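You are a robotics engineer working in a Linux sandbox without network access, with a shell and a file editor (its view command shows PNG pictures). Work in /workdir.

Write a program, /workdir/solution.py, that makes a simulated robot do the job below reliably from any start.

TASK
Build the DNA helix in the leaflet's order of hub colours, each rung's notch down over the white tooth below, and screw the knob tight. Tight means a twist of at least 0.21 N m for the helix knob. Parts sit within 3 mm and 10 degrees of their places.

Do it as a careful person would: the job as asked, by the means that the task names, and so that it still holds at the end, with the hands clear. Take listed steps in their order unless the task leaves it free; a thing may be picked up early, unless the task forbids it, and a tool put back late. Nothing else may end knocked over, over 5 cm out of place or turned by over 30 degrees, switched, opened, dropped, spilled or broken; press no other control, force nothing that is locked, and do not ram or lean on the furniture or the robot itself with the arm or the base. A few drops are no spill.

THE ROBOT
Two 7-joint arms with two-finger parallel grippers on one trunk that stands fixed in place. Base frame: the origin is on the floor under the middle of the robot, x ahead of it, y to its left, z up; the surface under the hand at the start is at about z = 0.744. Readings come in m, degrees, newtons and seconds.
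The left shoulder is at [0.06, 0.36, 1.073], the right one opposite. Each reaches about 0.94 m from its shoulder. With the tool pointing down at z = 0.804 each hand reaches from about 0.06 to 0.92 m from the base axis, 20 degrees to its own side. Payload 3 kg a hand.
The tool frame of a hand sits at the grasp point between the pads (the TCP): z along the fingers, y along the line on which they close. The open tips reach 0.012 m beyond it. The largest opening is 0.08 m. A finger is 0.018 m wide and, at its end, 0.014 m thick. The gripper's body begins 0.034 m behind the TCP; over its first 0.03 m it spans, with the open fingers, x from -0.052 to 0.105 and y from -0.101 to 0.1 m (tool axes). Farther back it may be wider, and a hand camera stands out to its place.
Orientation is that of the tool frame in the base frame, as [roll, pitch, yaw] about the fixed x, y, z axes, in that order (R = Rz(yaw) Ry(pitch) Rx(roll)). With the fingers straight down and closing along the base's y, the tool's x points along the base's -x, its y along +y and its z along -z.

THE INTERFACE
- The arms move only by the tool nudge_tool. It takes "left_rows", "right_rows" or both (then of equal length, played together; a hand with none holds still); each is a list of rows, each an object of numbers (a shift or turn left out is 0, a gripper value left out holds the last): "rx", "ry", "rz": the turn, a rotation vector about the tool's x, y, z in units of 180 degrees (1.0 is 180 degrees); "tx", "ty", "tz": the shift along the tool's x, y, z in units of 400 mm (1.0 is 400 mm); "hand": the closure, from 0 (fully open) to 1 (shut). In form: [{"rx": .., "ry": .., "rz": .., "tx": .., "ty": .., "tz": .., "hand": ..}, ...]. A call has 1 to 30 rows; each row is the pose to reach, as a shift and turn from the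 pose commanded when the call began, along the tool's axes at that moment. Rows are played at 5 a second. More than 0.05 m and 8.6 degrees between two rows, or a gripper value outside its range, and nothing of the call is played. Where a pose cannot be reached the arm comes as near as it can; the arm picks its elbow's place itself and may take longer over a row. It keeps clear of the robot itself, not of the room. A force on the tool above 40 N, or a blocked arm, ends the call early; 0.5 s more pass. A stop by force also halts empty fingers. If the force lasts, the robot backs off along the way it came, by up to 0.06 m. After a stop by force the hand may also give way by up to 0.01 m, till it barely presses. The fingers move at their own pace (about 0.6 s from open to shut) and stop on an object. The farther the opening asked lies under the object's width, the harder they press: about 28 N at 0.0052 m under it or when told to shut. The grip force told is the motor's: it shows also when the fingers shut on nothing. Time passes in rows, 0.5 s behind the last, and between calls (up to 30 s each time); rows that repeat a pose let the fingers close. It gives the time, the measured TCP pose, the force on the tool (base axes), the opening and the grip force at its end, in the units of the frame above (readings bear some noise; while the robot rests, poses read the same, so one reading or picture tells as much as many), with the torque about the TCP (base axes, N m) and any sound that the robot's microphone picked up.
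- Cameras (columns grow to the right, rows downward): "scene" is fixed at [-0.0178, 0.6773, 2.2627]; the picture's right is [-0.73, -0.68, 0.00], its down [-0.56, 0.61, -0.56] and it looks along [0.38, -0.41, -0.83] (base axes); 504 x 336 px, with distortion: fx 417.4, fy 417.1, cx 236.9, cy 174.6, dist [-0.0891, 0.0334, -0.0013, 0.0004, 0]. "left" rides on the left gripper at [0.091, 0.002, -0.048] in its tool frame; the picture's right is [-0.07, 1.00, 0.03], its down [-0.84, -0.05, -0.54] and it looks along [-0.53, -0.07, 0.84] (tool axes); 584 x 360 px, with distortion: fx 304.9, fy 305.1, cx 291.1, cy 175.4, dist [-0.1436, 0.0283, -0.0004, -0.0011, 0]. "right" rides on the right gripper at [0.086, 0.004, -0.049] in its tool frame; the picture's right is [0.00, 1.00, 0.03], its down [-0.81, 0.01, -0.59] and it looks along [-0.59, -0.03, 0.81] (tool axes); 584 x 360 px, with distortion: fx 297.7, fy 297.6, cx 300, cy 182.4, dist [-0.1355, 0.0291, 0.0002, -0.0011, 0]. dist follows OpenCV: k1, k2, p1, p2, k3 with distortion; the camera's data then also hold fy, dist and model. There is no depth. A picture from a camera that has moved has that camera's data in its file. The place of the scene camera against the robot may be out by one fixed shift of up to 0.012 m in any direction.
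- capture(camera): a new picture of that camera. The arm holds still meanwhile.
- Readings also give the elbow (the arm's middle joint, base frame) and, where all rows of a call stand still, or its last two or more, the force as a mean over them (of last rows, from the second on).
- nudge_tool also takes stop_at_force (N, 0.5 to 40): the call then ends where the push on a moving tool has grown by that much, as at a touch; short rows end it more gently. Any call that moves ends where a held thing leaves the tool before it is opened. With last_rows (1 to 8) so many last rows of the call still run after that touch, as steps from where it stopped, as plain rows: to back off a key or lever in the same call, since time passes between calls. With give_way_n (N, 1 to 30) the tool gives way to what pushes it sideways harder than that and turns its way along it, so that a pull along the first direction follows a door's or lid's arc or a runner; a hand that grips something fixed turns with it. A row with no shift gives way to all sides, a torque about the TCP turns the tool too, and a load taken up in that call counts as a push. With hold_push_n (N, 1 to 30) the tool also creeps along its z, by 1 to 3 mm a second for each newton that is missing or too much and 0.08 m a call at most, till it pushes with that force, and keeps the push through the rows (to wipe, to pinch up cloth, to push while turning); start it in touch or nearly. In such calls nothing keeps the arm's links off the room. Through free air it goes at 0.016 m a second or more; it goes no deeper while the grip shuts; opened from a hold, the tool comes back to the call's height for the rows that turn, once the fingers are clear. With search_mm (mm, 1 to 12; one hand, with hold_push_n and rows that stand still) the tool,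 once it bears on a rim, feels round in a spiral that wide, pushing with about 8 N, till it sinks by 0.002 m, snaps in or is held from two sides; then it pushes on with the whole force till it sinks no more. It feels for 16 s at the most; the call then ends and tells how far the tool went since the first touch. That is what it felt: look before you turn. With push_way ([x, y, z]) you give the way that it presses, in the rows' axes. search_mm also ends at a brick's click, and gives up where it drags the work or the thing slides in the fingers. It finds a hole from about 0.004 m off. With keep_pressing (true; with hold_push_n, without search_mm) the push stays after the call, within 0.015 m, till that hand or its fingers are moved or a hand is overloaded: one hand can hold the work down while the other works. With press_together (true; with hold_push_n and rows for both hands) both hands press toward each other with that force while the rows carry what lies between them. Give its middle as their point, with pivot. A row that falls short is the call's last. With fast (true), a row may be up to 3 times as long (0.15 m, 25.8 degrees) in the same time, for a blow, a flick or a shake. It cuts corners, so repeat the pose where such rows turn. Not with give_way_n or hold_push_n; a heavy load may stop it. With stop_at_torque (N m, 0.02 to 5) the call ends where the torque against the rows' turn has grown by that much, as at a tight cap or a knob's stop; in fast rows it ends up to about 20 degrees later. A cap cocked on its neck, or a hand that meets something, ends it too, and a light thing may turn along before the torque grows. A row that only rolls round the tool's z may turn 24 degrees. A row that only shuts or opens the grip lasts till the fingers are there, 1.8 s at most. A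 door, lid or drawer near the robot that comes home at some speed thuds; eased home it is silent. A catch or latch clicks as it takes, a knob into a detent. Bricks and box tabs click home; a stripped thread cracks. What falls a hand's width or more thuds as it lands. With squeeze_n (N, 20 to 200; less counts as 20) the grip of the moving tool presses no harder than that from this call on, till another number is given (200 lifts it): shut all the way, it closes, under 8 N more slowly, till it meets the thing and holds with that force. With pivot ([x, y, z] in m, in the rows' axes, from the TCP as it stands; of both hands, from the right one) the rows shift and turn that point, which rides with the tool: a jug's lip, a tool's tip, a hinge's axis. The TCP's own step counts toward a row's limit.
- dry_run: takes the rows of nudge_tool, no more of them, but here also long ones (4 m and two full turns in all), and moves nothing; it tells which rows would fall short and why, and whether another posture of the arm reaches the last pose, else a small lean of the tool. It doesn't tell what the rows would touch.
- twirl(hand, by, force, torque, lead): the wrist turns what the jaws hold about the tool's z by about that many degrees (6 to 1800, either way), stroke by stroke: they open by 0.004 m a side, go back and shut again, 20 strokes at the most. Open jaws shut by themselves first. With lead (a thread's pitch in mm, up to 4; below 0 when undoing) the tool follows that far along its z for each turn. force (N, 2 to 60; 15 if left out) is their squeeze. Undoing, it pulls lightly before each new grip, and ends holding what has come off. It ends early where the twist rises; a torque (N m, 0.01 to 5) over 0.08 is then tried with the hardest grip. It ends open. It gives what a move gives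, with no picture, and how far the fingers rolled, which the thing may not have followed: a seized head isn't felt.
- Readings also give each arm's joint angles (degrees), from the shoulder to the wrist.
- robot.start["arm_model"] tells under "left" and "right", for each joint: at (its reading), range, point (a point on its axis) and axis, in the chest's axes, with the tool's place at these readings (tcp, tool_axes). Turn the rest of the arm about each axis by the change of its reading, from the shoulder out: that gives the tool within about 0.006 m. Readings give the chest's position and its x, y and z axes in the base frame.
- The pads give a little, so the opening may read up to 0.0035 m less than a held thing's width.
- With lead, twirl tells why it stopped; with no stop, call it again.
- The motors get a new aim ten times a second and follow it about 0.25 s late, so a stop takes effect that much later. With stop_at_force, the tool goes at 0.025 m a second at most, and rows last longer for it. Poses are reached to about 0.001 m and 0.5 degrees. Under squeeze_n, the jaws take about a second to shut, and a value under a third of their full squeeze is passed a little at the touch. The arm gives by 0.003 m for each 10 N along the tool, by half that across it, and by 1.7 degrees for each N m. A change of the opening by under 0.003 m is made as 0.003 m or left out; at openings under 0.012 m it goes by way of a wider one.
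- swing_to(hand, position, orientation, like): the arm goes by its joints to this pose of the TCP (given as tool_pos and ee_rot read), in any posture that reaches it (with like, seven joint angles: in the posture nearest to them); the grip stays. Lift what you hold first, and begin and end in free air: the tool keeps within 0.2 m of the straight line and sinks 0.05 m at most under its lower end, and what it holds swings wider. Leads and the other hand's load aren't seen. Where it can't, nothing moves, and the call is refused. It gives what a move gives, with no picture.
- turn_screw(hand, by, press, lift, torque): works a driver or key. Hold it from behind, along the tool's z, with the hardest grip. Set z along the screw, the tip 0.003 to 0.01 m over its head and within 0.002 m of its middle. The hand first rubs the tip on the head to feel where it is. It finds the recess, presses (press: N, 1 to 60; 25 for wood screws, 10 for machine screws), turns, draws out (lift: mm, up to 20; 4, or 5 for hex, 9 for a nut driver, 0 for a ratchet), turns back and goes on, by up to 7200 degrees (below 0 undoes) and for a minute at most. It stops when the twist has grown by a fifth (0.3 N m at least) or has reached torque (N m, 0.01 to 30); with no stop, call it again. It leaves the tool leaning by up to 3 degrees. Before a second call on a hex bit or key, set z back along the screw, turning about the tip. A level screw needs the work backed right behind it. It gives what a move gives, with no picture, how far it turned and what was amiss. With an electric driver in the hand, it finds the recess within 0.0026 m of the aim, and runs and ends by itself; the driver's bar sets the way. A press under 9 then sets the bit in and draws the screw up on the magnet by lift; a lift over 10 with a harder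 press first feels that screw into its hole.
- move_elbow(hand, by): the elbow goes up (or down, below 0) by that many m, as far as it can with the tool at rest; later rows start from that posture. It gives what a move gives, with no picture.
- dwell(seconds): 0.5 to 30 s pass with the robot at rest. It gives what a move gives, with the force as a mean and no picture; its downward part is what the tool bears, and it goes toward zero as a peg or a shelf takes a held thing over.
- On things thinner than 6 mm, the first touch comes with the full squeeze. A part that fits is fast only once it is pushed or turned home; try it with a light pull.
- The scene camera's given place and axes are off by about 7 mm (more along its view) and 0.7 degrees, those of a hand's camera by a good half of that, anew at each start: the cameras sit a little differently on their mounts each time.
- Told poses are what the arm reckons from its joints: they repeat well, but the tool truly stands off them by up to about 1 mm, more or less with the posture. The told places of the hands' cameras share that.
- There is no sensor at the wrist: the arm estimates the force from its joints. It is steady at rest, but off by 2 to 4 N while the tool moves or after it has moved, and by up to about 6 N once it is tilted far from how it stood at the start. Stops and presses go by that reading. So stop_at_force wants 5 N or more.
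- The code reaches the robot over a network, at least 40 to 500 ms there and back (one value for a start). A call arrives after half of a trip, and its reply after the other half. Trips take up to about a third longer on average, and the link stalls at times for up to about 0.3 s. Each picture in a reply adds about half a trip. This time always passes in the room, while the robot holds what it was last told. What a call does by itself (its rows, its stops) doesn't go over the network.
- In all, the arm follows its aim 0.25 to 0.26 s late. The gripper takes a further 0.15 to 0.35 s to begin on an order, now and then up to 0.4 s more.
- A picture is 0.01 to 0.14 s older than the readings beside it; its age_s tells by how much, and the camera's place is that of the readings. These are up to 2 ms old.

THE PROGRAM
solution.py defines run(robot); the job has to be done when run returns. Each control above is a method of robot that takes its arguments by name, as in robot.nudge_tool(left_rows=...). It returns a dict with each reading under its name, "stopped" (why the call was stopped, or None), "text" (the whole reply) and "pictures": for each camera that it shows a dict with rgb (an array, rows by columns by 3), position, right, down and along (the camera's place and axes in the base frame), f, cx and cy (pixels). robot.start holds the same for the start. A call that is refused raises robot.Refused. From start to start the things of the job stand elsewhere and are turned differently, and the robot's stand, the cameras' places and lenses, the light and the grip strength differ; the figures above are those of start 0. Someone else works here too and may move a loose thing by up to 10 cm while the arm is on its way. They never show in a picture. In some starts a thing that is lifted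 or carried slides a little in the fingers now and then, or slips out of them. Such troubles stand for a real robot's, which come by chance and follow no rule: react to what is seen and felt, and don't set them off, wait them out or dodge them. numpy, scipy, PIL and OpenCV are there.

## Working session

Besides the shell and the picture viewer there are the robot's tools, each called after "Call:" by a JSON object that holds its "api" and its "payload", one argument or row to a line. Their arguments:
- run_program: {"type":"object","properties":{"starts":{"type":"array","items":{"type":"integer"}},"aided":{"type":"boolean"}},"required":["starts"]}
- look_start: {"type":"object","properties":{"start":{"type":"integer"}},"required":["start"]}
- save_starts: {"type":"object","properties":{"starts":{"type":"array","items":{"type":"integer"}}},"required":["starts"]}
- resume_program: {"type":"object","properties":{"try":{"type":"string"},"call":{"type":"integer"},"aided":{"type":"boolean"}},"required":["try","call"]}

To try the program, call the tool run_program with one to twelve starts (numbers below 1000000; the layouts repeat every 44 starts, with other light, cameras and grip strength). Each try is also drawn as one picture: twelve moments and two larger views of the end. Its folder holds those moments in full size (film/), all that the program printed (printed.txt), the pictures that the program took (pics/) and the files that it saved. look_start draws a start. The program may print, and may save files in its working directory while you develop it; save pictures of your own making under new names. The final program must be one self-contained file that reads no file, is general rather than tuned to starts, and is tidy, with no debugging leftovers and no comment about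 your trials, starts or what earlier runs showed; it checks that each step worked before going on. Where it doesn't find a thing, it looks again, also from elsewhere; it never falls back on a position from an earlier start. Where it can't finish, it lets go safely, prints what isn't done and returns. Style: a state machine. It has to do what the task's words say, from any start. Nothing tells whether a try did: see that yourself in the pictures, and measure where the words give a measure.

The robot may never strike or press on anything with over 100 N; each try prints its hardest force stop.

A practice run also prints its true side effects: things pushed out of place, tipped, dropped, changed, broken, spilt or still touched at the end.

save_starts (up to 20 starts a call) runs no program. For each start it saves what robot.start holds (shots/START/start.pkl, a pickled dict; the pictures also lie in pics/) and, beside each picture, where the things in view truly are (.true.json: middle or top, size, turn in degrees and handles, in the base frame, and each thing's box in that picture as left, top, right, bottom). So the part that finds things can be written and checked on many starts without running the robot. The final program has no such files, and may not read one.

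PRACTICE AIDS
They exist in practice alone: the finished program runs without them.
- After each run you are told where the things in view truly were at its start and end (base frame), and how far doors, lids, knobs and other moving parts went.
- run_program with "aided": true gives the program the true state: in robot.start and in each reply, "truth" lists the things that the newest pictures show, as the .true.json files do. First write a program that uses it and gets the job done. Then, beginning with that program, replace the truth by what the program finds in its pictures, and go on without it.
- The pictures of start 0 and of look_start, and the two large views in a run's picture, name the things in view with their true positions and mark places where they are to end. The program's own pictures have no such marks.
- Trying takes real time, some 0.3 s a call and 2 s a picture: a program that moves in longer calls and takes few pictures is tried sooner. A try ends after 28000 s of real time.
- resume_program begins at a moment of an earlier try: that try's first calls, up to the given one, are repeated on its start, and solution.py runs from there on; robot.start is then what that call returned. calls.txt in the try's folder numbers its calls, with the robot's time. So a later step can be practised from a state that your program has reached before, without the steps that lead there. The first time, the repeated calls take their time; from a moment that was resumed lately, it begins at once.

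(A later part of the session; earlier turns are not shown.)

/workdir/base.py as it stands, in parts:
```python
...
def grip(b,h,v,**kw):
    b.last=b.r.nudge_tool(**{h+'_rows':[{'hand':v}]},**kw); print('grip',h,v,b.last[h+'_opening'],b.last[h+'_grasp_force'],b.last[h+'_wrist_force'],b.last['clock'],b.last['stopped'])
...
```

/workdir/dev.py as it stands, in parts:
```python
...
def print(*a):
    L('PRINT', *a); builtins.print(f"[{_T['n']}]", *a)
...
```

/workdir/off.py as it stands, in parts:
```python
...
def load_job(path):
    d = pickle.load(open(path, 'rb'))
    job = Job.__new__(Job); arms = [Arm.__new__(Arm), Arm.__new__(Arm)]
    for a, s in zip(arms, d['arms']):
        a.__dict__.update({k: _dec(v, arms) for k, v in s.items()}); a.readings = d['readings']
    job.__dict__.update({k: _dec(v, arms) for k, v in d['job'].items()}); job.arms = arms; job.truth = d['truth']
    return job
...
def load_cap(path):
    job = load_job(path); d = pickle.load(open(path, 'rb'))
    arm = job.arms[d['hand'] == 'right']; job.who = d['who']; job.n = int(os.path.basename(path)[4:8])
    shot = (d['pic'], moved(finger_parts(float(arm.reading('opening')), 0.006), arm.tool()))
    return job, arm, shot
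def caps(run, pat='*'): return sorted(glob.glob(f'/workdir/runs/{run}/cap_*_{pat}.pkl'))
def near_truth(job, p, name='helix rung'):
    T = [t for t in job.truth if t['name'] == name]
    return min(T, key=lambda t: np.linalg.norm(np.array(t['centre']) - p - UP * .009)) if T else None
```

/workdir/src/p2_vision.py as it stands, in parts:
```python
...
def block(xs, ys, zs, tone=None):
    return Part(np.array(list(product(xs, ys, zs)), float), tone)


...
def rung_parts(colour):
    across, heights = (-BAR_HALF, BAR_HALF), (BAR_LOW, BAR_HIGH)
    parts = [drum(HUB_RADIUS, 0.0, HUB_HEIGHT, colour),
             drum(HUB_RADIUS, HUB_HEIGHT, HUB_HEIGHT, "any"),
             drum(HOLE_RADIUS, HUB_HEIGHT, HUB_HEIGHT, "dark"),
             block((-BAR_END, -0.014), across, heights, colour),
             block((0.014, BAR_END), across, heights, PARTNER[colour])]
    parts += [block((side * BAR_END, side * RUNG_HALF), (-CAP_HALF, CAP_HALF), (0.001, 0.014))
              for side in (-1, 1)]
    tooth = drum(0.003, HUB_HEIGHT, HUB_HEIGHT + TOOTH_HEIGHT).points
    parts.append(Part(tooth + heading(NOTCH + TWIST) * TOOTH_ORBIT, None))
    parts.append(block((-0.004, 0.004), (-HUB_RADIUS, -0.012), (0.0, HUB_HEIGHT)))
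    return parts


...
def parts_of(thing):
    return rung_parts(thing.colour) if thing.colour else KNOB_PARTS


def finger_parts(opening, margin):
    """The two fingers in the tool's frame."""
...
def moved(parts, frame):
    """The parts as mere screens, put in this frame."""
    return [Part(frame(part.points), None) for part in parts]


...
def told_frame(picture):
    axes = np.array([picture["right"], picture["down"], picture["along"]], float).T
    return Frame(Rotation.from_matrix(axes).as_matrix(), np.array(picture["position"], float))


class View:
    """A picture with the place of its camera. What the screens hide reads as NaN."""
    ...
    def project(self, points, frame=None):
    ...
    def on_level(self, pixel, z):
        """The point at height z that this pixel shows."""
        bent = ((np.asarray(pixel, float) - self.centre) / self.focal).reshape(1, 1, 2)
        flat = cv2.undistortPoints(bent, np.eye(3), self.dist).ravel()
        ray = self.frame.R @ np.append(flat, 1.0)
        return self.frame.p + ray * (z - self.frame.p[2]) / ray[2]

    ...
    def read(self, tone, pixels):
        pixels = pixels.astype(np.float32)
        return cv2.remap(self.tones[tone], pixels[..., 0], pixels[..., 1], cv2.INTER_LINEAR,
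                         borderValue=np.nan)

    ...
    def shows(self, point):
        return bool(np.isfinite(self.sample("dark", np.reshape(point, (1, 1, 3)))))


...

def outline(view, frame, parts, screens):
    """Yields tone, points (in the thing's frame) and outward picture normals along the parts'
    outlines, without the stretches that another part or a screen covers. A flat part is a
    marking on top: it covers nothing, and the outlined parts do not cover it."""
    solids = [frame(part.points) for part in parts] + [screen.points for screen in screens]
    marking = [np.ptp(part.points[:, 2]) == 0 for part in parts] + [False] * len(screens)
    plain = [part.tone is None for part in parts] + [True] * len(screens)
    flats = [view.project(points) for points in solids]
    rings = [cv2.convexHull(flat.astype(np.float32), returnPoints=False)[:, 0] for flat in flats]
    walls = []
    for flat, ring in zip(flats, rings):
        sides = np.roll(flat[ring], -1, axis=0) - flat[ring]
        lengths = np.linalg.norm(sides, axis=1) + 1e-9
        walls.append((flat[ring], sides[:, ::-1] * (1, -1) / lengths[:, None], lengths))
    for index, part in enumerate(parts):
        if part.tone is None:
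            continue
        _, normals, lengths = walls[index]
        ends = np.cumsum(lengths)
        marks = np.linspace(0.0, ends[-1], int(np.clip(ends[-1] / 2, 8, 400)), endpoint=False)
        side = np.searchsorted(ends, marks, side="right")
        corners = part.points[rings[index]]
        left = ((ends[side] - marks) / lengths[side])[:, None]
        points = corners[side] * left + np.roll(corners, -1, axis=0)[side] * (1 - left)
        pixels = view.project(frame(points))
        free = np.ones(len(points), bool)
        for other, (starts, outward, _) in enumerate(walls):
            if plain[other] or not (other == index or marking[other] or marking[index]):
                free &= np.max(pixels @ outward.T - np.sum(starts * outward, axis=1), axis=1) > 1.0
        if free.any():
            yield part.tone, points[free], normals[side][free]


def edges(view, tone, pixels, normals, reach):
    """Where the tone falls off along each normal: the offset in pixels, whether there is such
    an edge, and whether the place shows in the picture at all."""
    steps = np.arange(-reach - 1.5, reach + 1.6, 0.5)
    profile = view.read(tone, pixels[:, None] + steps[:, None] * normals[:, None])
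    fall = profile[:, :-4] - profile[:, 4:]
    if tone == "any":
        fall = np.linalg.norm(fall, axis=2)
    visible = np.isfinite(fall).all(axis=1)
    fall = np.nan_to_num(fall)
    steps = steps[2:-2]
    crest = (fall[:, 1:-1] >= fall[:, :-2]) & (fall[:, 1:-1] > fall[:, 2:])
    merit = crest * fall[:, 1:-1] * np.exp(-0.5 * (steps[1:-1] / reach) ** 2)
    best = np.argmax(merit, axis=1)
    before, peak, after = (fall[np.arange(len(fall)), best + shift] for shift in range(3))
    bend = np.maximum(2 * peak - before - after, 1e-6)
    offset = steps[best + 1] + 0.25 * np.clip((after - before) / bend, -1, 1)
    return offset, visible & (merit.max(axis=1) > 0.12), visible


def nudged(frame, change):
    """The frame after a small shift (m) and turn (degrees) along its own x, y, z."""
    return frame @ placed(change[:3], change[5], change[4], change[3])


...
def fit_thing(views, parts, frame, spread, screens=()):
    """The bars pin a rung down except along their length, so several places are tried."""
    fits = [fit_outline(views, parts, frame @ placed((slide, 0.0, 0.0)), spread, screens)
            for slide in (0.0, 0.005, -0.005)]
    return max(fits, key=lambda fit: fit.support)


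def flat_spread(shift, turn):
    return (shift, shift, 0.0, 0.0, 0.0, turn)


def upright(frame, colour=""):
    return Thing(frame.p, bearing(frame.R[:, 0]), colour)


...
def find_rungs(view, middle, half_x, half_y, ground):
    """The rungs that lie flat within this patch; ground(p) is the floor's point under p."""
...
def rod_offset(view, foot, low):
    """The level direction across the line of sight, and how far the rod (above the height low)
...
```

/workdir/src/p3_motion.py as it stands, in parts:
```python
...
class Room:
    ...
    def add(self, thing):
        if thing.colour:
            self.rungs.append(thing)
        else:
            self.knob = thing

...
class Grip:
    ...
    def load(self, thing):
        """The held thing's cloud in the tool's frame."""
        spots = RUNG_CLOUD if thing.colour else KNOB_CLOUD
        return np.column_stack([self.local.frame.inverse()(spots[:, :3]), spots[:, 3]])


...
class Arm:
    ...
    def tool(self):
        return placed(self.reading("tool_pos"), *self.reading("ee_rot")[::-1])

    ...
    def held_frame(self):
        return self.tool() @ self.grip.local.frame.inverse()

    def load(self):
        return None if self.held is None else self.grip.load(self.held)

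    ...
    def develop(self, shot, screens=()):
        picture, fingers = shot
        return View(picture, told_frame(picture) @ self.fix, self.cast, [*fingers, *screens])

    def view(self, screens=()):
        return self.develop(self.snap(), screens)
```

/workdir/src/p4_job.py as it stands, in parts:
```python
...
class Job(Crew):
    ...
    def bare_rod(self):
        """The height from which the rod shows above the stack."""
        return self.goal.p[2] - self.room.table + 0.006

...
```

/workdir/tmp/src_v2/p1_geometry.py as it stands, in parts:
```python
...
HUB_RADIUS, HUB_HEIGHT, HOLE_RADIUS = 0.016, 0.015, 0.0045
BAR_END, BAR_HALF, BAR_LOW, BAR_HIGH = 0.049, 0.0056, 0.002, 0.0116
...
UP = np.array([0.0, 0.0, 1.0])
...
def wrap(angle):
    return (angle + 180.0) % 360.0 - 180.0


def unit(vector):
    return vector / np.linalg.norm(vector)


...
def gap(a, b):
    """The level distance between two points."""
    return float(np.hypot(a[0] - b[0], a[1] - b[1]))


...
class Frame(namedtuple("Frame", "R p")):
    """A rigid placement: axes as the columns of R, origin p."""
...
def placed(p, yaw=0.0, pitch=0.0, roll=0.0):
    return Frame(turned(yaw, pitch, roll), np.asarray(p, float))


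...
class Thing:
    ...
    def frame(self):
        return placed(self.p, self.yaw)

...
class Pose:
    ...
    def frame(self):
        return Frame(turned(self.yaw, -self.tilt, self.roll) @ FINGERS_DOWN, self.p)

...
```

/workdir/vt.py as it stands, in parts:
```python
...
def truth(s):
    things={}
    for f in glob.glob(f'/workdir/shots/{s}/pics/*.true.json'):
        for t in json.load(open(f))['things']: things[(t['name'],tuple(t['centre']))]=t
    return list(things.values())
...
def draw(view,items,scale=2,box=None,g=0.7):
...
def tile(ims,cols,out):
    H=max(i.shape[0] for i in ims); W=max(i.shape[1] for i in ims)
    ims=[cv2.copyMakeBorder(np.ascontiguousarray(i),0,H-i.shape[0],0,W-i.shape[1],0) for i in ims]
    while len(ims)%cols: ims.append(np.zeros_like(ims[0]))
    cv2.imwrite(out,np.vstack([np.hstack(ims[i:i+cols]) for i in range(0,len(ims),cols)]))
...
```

View /workdir/tmp/m.png

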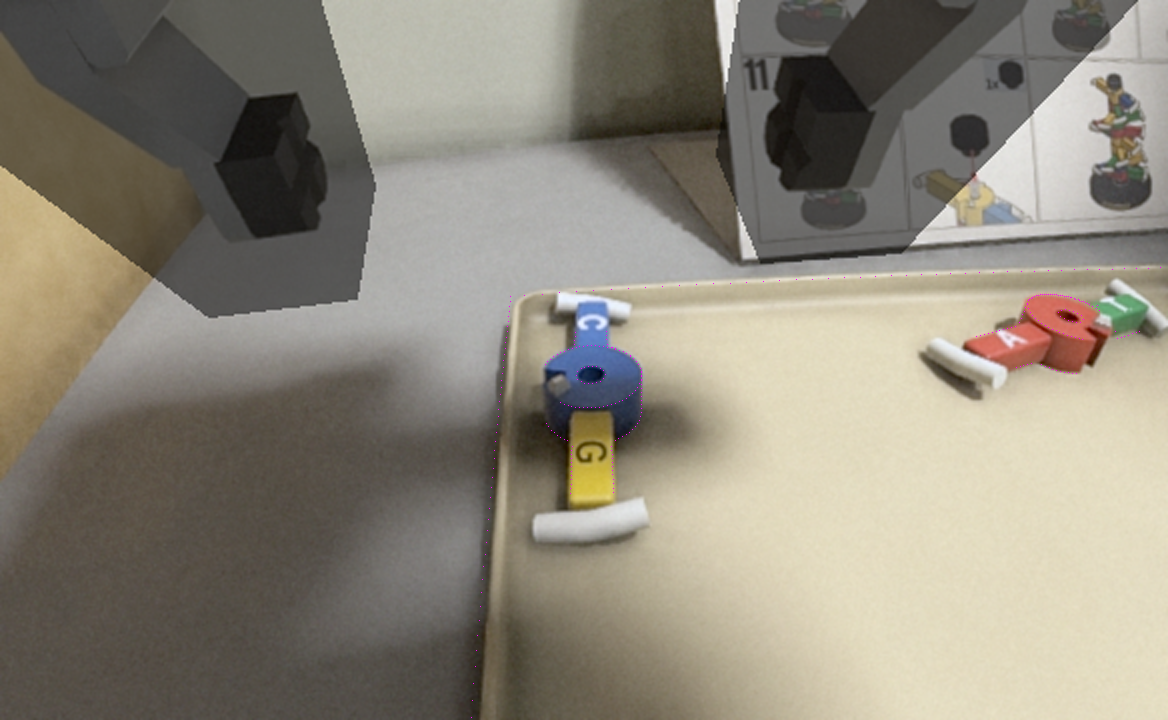

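```bash
cd /workdir && python - <<'E'
exec(open('/workdir/vt.py').read())
for s in (0,44,88,132,1,45,89):
    T=truth(s); print(s, sorted((t['name'][6:7],round(t['centre'][0]*1000),round(t['centre'][1]*1000),round(t['yaw'])) for t in T if 'helix' in t['name']))
print([s for s in range(44) if sum('tray' in t['name'] for t in truth(s))<2])
print([s for s in range(44) if sum('helix' in t['name'] for t in truth(s))<12])
print({t['name'] for s in range(44) for t in truth(s)})
E
```

```text
0 [('k', 855, -217, 174), ('r', 646, -232, -88), ('r', 650, 173, -78), ('r', 668, -359, -102), ('r', 679, 334, 64), ('r', 716, 156, 96), ('r', 723, -219, 80), ('r', 759, 310, -127), ('r', 764, -374, 166), ('r', 780, 148, 84), ('r', 797, -214, -73), ('s', 720, -11, 179)]
44 [('k', 855, -217, 174), ('r', 646, -232, -88), ('r', 650, 173, -78), ('r', 668, -359, -102), ('r', 679, 334, 64), ('r', 716, 156, 96), ('r', 723, -219, 80), ('r', 759, 310, -127), ('r', 764, -374, 166), ('r', 780, 148, 84), ('r', 797, -214, -73), ('s', 720, -11, 179)]
88 [('k', 855, -217, 174), ('r', 646, -232, -88), ('r', 650, 173, -78), ('r', 668, -359, -102), ('r', 679, 334, 64), ('r', 716, 156, 96), ('r', 723, -219, 80), ('r', 759, 310, -127), ('r', 764, -374, 166), ('r', 780, 148, 84), ('r', 797, -214, -73), ('s', 720, -11, 179)]
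132 [('k', 855, -217, 174), ('r', 646, -232, -88), ('r', 650, 173, -78), ('r', 668, -359, -102), ('r', 679, 334, 64), ('r', 716, 156, 96), ('r', 723, -219, 80), ('r', 759, 310, -127), ('r', 764, -374, 166), ('r', 780, 148, 84), ('r', 797, -214, -73), ('s', 720, -11, 179)]
1 [('k', 845, -343, -9), ('l', 943, 132, -78), ('r', 583, 307, 100), ('r', 611, 169, 122), ('r', 662, 293, 123), ('r', 685, 155, 117), ('r', 719, -214, -95), ('r', 722, -365, 95), ('r', 753, 165, -84), ('r', 786, -215, -82), ('r', 787, -344, 74), ('r', 868, -221, -85), ('s', 765, -41, -98)]
45 [('k', 845, -343, -9), ('l', 943, 132, -78), ('r', 583, 307, 100), ('r', 611, 169, 122), ('r', 662, 293, 123), ('r', 685, 155, 117), ('r', 719, -214, -95), ('r', 722, -365, 95), ('r', 753, 165, -84), ('r', 786, -215, -82), ('r', 787, -344, 74), ('r', 868, -221, -85), ('s', 765, -41, -98)]
89 [('k', 845, -344, -9), ('r', 583, 306, 100), ('r', 611, 169, 122), ('r', 662, 293, 123), ('r', 685, 155, 117), ('r', 719, -215, -95), ('r', 722, -366, 95), ('r', 753, 165, -84), ('r', 786, -215, -83), ('r', 787, -344, 74), ('r', 868, -221, -85), ('s', 765, -42, -98)]
[2, 13, 16, 24, 26, 35]
[]
{'helix leaflet', 'left rung tray', 'right rung tray', 'helix knob', 'helix stand', 'helix rung'}
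```

```bash
cd /workdir && cat > ed.py <<'E'
P1,P2,P3,P4='/workdir/src/p1_geometry.py','/workdir/src/p2_vision.py','/workdir/src/p3_motion.py','/workdir/src/p4_job.py'
def sub(path, old, new):
    s=open(path).read(); assert s.count(old)==1, (path, s.count(old), old[:70]); open(path,'w').write(s.replace(old,new))
def cut(path, start, end, new):
    s=open(path).read(); a=s.index(start); b=s.index(end,a+1) if end else len(s); open(path,'w').write(s[:a]+new+s[b:])
E
cat > tmp/a5.py <<'E'
exec(open('/workdir/off.py').read())
if len(sys.argv)>1: exec(sys.argv[1]); rung_parts.cache_clear()
RUNS=os.environ.get('RUNS','020_start24 020_start2 020_start3').split()
E={'close':[],'pick':[],'held':[]}
for run in RUNS:
    seen=set()
    for f in caps(run,'fetch_*')+caps(run,'align_*')+caps(run,'calibrate_*')[:0]:
        job,arm,shot=load_cap(f); v=arm.develop(shot); R=job.room
        if 'sight_held' in job.who:
            p=job.placer
            if not p.held.colour: continue
            fr=p.held_frame(); fing=moved(finger_parts(p.grip.width,0.001),p.tool())
            side,off=rod_offset(arm.develop(shot,fing),R.stand.p,job.bare_rod()); v.frame=Frame(v.frame.R,v.frame.p-side*(off or 0))
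            fit=fit_thing([v],parts_of(p.held),fr,(0.004,0.0002,0.003,0.3,4.0,0.3),fing); t=near_truth(job,fr.p)
            e=(fit.frame.p+UP*.0093-t['centre'])@fr.R*1000; E['held'].append((e[0],e[2],Rotation.from_matrix(fr.R.T@fit.frame.R).as_rotvec(degrees=True)[1],fit.support))
        elif 'look_closely' in job.who:
            for r in R.rungs:
                t=near_truth(job,r.p); key=(tuple(t['centre']),tuple(v.frame.p.round(2)))
                if np.linalg.norm(r.p-v.frame.p)>0.3 or key in seen or gap(t['centre'],r.p)>.01 or not all(v.shows(r.frame((x,0,0.01))) for x in(-.05,0,.05)): continue
                seen.add(key); fit=fit_thing([v],parts_of(r),r.frame,flat_spread(.005,8))
                e=(fit.frame.p-t['centre'])@r.frame.R*1000; E['close'].append((e[0],e[1],wrap(upright(fit.frame).yaw-t['yaw']),fit.support,e@r.frame.R.T@unit((r.p-v.frame.p)*(1,1,0))))
for k,e in E.items():
    if e: e=np.array(e); print(k,len(e),'mean',e.mean(0).round(2),'sd',e.std(0).round(2),'max',abs(e).max(0).round(1)[:3],'minsup',e[:,3].min().round(2))
E
python tmp/a5.py; python - <<'E'
from ed import *
cut(P2,'def outline(view','def edges(','''def outline(view, frame, parts, screens):
    """Yields tone, points (in the thing's frame) and outward picture normals along the parts'
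    outlines, without the stretches that lie behind another part, merge with one of the same
    tone, or meet a screen. A flat part is a marking on top, which hides nothing."""
    solids = [frame(part.points) for part in parts] + [screen.points for screen in screens]
    tones = [part.tone for part in parts] + [None] * len(screens)
    marking = [np.ptp(part.points[:, 2]) == 0 for part in parts] + [False] * len(screens)
    depths = [np.linalg.norm(points.mean(axis=0) - view.frame.p) for points in solids[:len(parts)]]
    depths += [0.0] * len(screens)
    flats = [view.project(points) for points in solids]
    rings = [cv2.convexHull(flat.astype(np.float32), returnPoints=False)[:, 0] for flat in flats]
    walls = []
    for flat, ring in zip(flats, rings):
        sides = np.roll(flat[ring], -1, axis=0) - flat[ring]
        lengths = np.linalg.norm(sides, axis=1) + 1e-9
        walls.append((flat[ring], sides[:, ::-1] * (1, -1) / lengths[:, None], lengths))
    for index, part in enumerate(parts):
        if part.tone is None:
            continue
        _, normals, lengths = walls[index]
        ends = np.cumsum(lengths)
        marks = np.linspace(0.0, ends[-1], int(np.clip(ends[-1] / 2, 8, 400)), endpoint=False)
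        side = np.searchsorted(ends, marks, side="right")
        corners = part.points[rings[index]]
        left = ((ends[side] - marks) / lengths[side])[:, None]
        points = corners[side] * left + np.roll(corners, -1, axis=0)[side] * (1 - left)
        pixels = view.project(frame(points))
        depth = np.linalg.norm(frame(points) - view.frame.p, axis=1)
        free = np.ones(len(points), bool)
        for other, (starts, outward, _) in enumerate(walls):
            if other == index or marking[other] or marking[index] and tones[other]:
                continue
            outside = np.max(pixels @ outward.T - np.sum(starts * outward, axis=1), axis=1)
            if tones[other] == part.tone or marking[index] or other >= len(parts):
                free &= outside > 1.0
            else:
                free &= (outside > INSET) | (depth < depths[other] - BEHIND)
        if free.any():
            yield part.tone, points[free], normals[side][free]


INSET, BEHIND, BAR_ROOT = -1.0, 0.0, 0.0155


''')
sub(P2,'block((-BAR_END, -0.014)','block((-BAR_END, -BAR_ROOT)');sub(P2,'block((0.014, BAR_END)','block((BAR_ROOT, BAR_END)')
E
python tmp/a5.py;python tmp/a5.py "BEHIND=0.004"; python tmp/a5.py "BAR_END=0.05"; python tmp/a5.py "INSET=-2"
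```

```text
close 36 mean [-0.33  0.15 -0.03  0.68  0.17] sd [1.29 0.89 1.15 0.09 1.1 ] max [4.2 2.2 3.5] minsup 0.46
held 10 mean [ 0.75 -0.25 -0.87  0.74] sd [1.79 0.6  1.23 0.08] max [4.3 1.5 3.3] minsup 0.57
close 36 mean [-0.41  0.24 -0.02  0.65  0.21] sd [1.38 1.   0.84 0.07 1.16] max [4.7 2.2 1.7] minsup 0.5
held 10 mean [ 0.   -0.24 -0.96  0.67] sd [0.75 0.67 1.35 0.09] max [1.  1.5 3.9] minsup 0.52
close 36 mean [-0.42  0.27 -0.    0.65  0.21] sd [1.36 1.01 0.83 0.07 1.14] max [4.6 2.2 1.7] minsup 0.49
held 10 mean [ 0.04 -0.24 -1.02  0.67] sd [0.76 0.68 1.4  0.09] max [1.  1.5 4.2] minsup 0.53
close 36 mean [-0.49  0.27  0.09  0.66  0.15] sd [1.38 1.02 0.8  0.07 1.18] max [4.3 2.2 1.7] minsup 0.51
held 10 mean [-0.18 -0.13 -0.79  0.64] sd [1.5  0.77 1.01 0.09] max [2.5 1.5 3. ] minsup 0.48
close 36 mean [-0.39  0.23 -0.03  0.65  0.21] sd [1.36 0.99 0.82 0.07 1.14] max [4.7 2.2 1.7] minsup 0.48
held 10 mean [ 0.13 -0.26 -0.81  0.66] sd [0.73 0.66 0.99 0.09] max [1.  1.5 2.6] minsup 0.5
```

```bash
cd /workdir && cat > tmp/a6.py <<'E'
exec(open('/workdir/off.py').read())
INSET=-2
ims=[]
for run in '020_start24 020_start2 020_start3'.split():
    seen=set()
    for f in caps(run,'fetch_*'):
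        job,arm,shot=load_cap(f); v=arm.develop(shot); R=job.room
        if 'look_closely' in job.who:
            for r in R.rungs:
                t=near_truth(job,r.p); key=(tuple(t['centre']),tuple(v.frame.p.round(2)))
                if np.linalg.norm(r.p-v.frame.p)>0.3 or key in seen or gap(t['centre'],r.p)>.01 or not all(v.shows(r.frame((x,0,0.01))) for x in(-.05,0,.05)): continue
                seen.add(key); fit=fit_thing([v],parts_of(r),r.frame,flat_spread(.005,8))
                e=(fit.frame.p-t['centre'])@r.frame.R*1000; u=v.project(r.p)
                if np.hypot(*e[:2])>2.0:
                    print(run[9:],job.n,arm.side[0],r.colour,e[:2].round(1),((fit.frame.p-t['centre'])*1000)[:2].round(1),u.round(),round(fit.support,2))
                    ims.append(draw(v,[(fit.frame,parts_of(r),[])],3,(max(u[0]-80,0),max(u[1]-60,0),u[0]+80,u[1]+60)))
tile(ims[:6],3,'/workdir/tmp/m.png')
E
python tmp/a6.py
```

```text
24 173 l yellow [-2.3  0.6] [1.1 2.1] [100. 171.] 0.66
24 198 r red [0.3 2.1] [ 2.  -0.5] [229. 210.] 0.68
24 290 r yellow [2.  0.2] [-0.1 -2. ] [ 85. 120.] 0.74
24 611 l blue [-0.1 -2.1] [1.  1.9] [292. 152.] 0.63
24 611 l red [-3.1  1.2] [1.6 2.9] [ 54. 184.] 0.63
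24 671 l blue [ 0.1 -2.2] [0.9 2. ] [292. 153.] 0.61
24 671 l red [-3.6  1.5] [1.9 3.4] [ 56. 187.] 0.68
2 136 l green [0.1 2.2] [2.  0.7] [116. 234.] 0.62
2 175 l yellow [-0.4  2.1] [1.5 1.4] [138. 220.] 0.72
3 135 r yellow [-3.2 -0.2] [-0.9  3.1] [445. 148.] 0.77
3 135 r blue [-4.7  0.5] [-0.2  4.7] [449. 201.] 0.68
```

View /workdir/tmp/m.png

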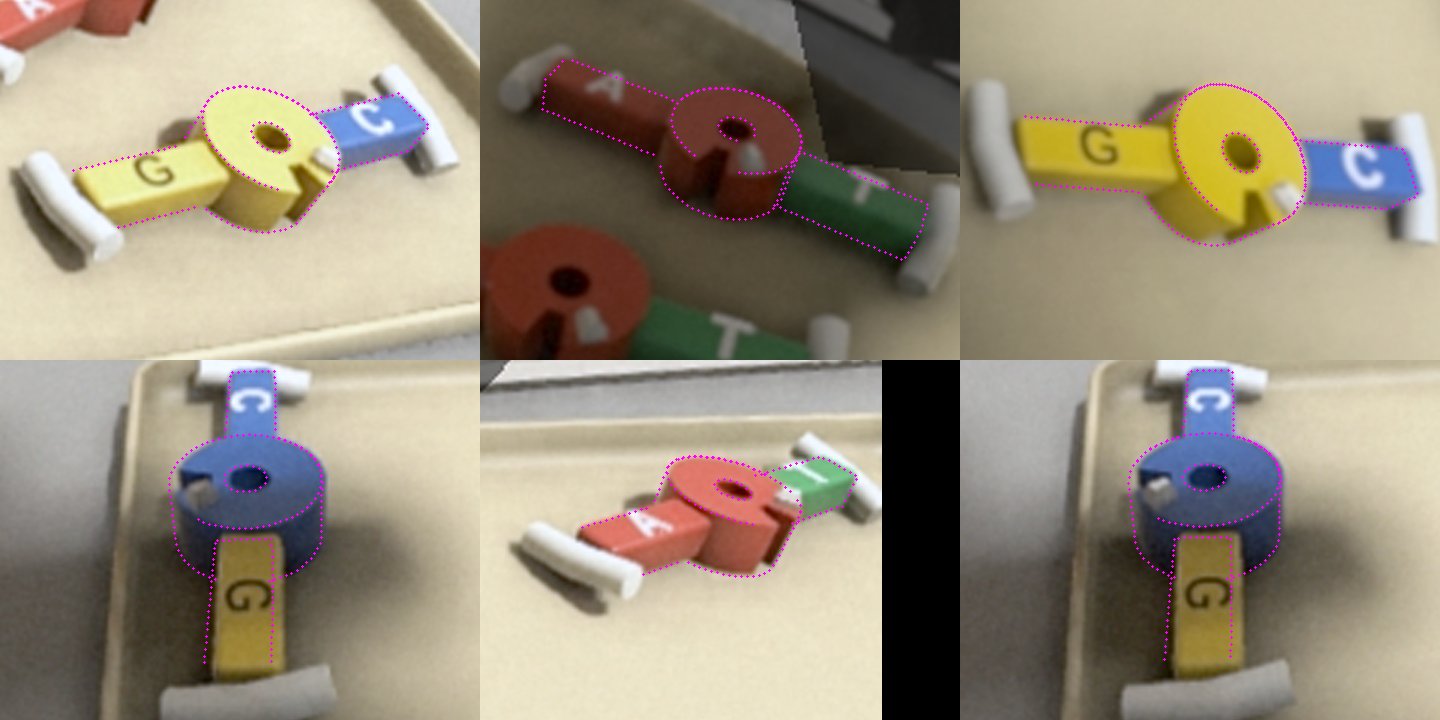

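```bash
cd /workdir && sed -i 's/^INSET, BEHIND, BAR_ROOT = .*/INSET, BEHIND, BAR_ROOT = -2.0, 0.0, 0.0155/' src/p2_vision.py && cat > tmp/a7.py <<'E'
exec(open('/workdir/off.py').read())
out={}
for run in sys.argv[1:]:
    rows=[]; seen=set()
    for f in caps(run,'*')[:110]:
        job,arm,shot=load_cap(f); R=job.room
        last=load_job(sorted(glob.glob(f'/workdir/runs/{run}/st_*'))[-1]); arm.cast=last.arms[arm.side=='right'].cast; arm.fix=last.arms[arm.side=='right'].fix; R=last.room
        if not any(w in job.who for w in('look_closely','calibrate','survey')): continue
        v=arm.develop(shot); key=tuple(v.frame.p.round(2))
        if key in seen: continue
        seen.add(key)
        for r in find_rungs(v,np.array([.65,-.08,R.table]),.33,.66,R.ground):
            t=near_truth(job,r.p)
            if t and gap(t['centre'],r.p)<.015 and t['foot_top_z'][0]<R.table+.008: rows.append((arm.side,job.n,'calibrate' if 'calibrate' in job.who else 'survey' if 'survey' in job.who else 'close',{k:x for k,x in shot[0].items() if k!='rgb'},v.project(r.p+UP*HUB_HEIGHT),np.array([*t['centre'][:2],r.p[2]+HUB_HEIGHT]),r.colour))
    pickle.dump((rows,[tuple(a.fix) for a in last.arms]),open(f'/workdir/tmp/cal_{run}.pkl','wb'))
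E
python tmp/a7.py 020_start3 020_start24 & python tmp/a7.py 020_start2 020_start25; wait
cat > tmp/a8.py <<'E'
exec(open('/workdir/off.py').read())
for f in sorted(glob.glob('/workdir/tmp/cal_*.pkl')):
    rows,fixes=pickle.load(open(f,'rb'))
    for side,fx in zip(('left','right'),fixes):
        rs=[r for r in rows if r[0]==side]; vs=[View({**r[3],'rgb':np.zeros((2,2,3))},told_frame(r[3]),1) for r in rs]; fx=Frame(*fx)
        def res(fix,k=0): return np.array([(v.project(r[5],v.frame@fix)-v.centre)*(1+k)+v.centre-r[4] for v,r in zip(vs,rs)])
        mk=lambda g: nudged(placed(np.zeros(3)),g[:6]*np.array([.001]*3+[1]*3))
        g=least_squares(lambda g:res(mk(g)).ravel(),np.zeros(6),loss='soft_l1').x
        h=least_squares(lambda g:res(mk(g),g[6]/100).ravel(),np.zeros(7),loss='soft_l1').x
        print(f[-11:-4],side[0],len(rs),'mine',(fx.p*1000).round(1),Rotation.from_matrix(fx.R).as_rotvec(degrees=True).round(2),res(fx).std().round(2),'| best',g.round(2),res(mk(g)).std().round(2),'| f%',h[[2,6]].round(2),res(mk(h),h[6]/100).std().round(2))
E
python tmp/a8.py
```

```text
_start2 l 95 mine [-1.9  0.2 -3.1] [0.03 0.53 0.19] 1.01 | best [-0.34  0.77 -2.95  0.16  0.09  0.46] 0.61 | f% [-2.44 -0.17] 0.61
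_start2 r 99 mine [ 1.1 -0.4 -2.5] [ 0.32 -0.21  0.01] 0.75 | best [ 0.46 -1.03 -4.31  0.22 -0.04  0.13] 0.37 | f% [-4.17 -0.04] 0.37
start24 l 56 mine [-1.2  2.9 -2.6] [ 0.1   0.41 -0.04] 1.33 | best [-0.45  2.18 -3.08 -0.06 -0.06  0.05] 0.51 | f% [-3.67  0.19] 0.51
start24 r 70 mine [ 0.3  3.1 -1. ] [ 0.13  0.33 -0.09] 0.94 | best [ 0.26  2.89  1.29  0.15  0.35 -0.1 ] 0.5 | f% [ 1.46 -0.06] 0.5
start25 l 67 mine [-0.2  0.5 -5.6] [-0.4  -0.11  0.18] 0.76 | best [-0.24  0.34 -2.95 -0.26 -0.29  0.26] 0.46 | f% [-3.1   0.05] 0.46
start25 r 54 mine [2.5 2.9 1.4] [-0.06 -0.2   0.25] 0.94 | best [ 0.3   3.06  2.02  0.09 -0.03  0.09] 0.73 | f% [ 2.22 -0.07] 0.73
_start3 l 71 mine [-0.8 -2.6  2.2] [0.11 0.66 0.16] 0.61 | best [ 0.14 -3.2   2.62  0.08  0.42  0.14] 0.48 | f% [ 3.73 -0.31] 0.47
_start3 r 57 mine [ 1.8  1.4 -4.5] [-0.43  0.03 -0.09] 1.32 | best [ 1.2   2.16 -0.72 -0.22  0.01 -0.04] 0.64 | f% [-1.25  0.25] 0.63
```

```bash
cd /workdir && cat > tmp/a9.py <<'E'
exec(open('/workdir/off.py').read())
I=placed(np.zeros(3)); spread=np.array([0.003]*3+[0.3]*3)
for f in sorted(glob.glob('/workdir/tmp/cal_*.pkl')):
    rows,fixes=pickle.load(open(f,'rb'))
    V=[View({**r[3],'rgb':np.zeros((2,2,3))},told_frame(r[3]),1) for r in rows]
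    def err(side,fix):
        e=[np.linalg.norm((View.on_level(type('V',(),dict(centre=v.centre,focal=v.focal,dist=v.dist,frame=v.frame@fix)),r[4],r[5][2])-r[5])[:2])*1000 for v,r in zip(V,rows) if r[0]==side and np.linalg.norm(v.frame.p-r[5])<0.3]
        return round(float(np.sqrt(np.mean(np.square(e)))),2)
    def ba(sel,shared,freez=False):
        use=[(v,r) for v,r in zip(V,rows) if sel(v,r)]
        key=lambda r:(tuple(r[5][:2]),shared or r[0]); ids={k:i for i,k in enumerate({key(r) for v,r in use})}
        def m(g):
            fx={s:nudged(I,g[6*i:6*i+6]*spread) for i,s in enumerate(('left','right'))}; sh=g[13:].reshape(-1,2)
            return np.concatenate([v.project(r[5]+np.append(.01*sh[ids[key(r)]],g[12]*.001*freez),v.frame@fx[r[0]])-r[4] for v,r in use])
        g=least_squares(lambda g:np.append(m(g)/.5,g[:13]),np.zeros(13+2*len(ids)),loss='soft_l1').x
        return [err(s,nudged(I,g[6*i:6*i+6]*spread)) for i,s in enumerate(('left','right'))],len(use),round(g[12],1)
    early=lambda v,r:r[1]<95 and r[2]!='close'
    print(f[-11:-4],'none',[err(s,I) for s in('left','right')],'mine',[err(s,Frame(*x)) for s,x in zip(('left','right'),fixes)],'sep',ba(early,False),'joint',ba(early,True),'z',ba(early,True,True),'survey only',ba(lambda v,r:r[1]<20,True))
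E
python tmp/a9.py | sed 's/np.float64//g'
```

```text
_start2 none [1.65, 3.04] mine [1.04, 0.91] sep ([0.76, 0.79], 100, (-0.0)) joint ([0.77, 0.71], 100, (-0.0)) z ([0.75, 0.69], 100, (-0.2)) survey only ([1.77, 2.21], 27, (-0.0))
start24 none [4.54, 3.37] mine [1.8, 1.39] sep ([1.49, 0.79], 84, (-0.0)) joint ([1.46, 0.89], 84, (-0.0)) z ([1.43, 0.72], 84, (-0.4)) survey only ([1.38, 1.74], 22, (-0.0))
start25 none [2.98, 4.03] mine [1.81, 2.16] sep ([1.31, 1.91], 104, (0.0)) joint ([1.29, 1.9], 104, (0.0)) z ([1.27, 1.87], 104, (-0.1)) survey only ([2.06, 3.43], 24, (-0.0))
_start3 none [5.66, 4.49] mine [1.18, 2.26] sep ([1.03, 1.08], 77, (0.0)) joint ([1.06, 1.0], 77, (0.0)) z ([0.85, 0.97], 77, (-0.6)) survey only ([1.34, 2.4], 23, (0.0))
```

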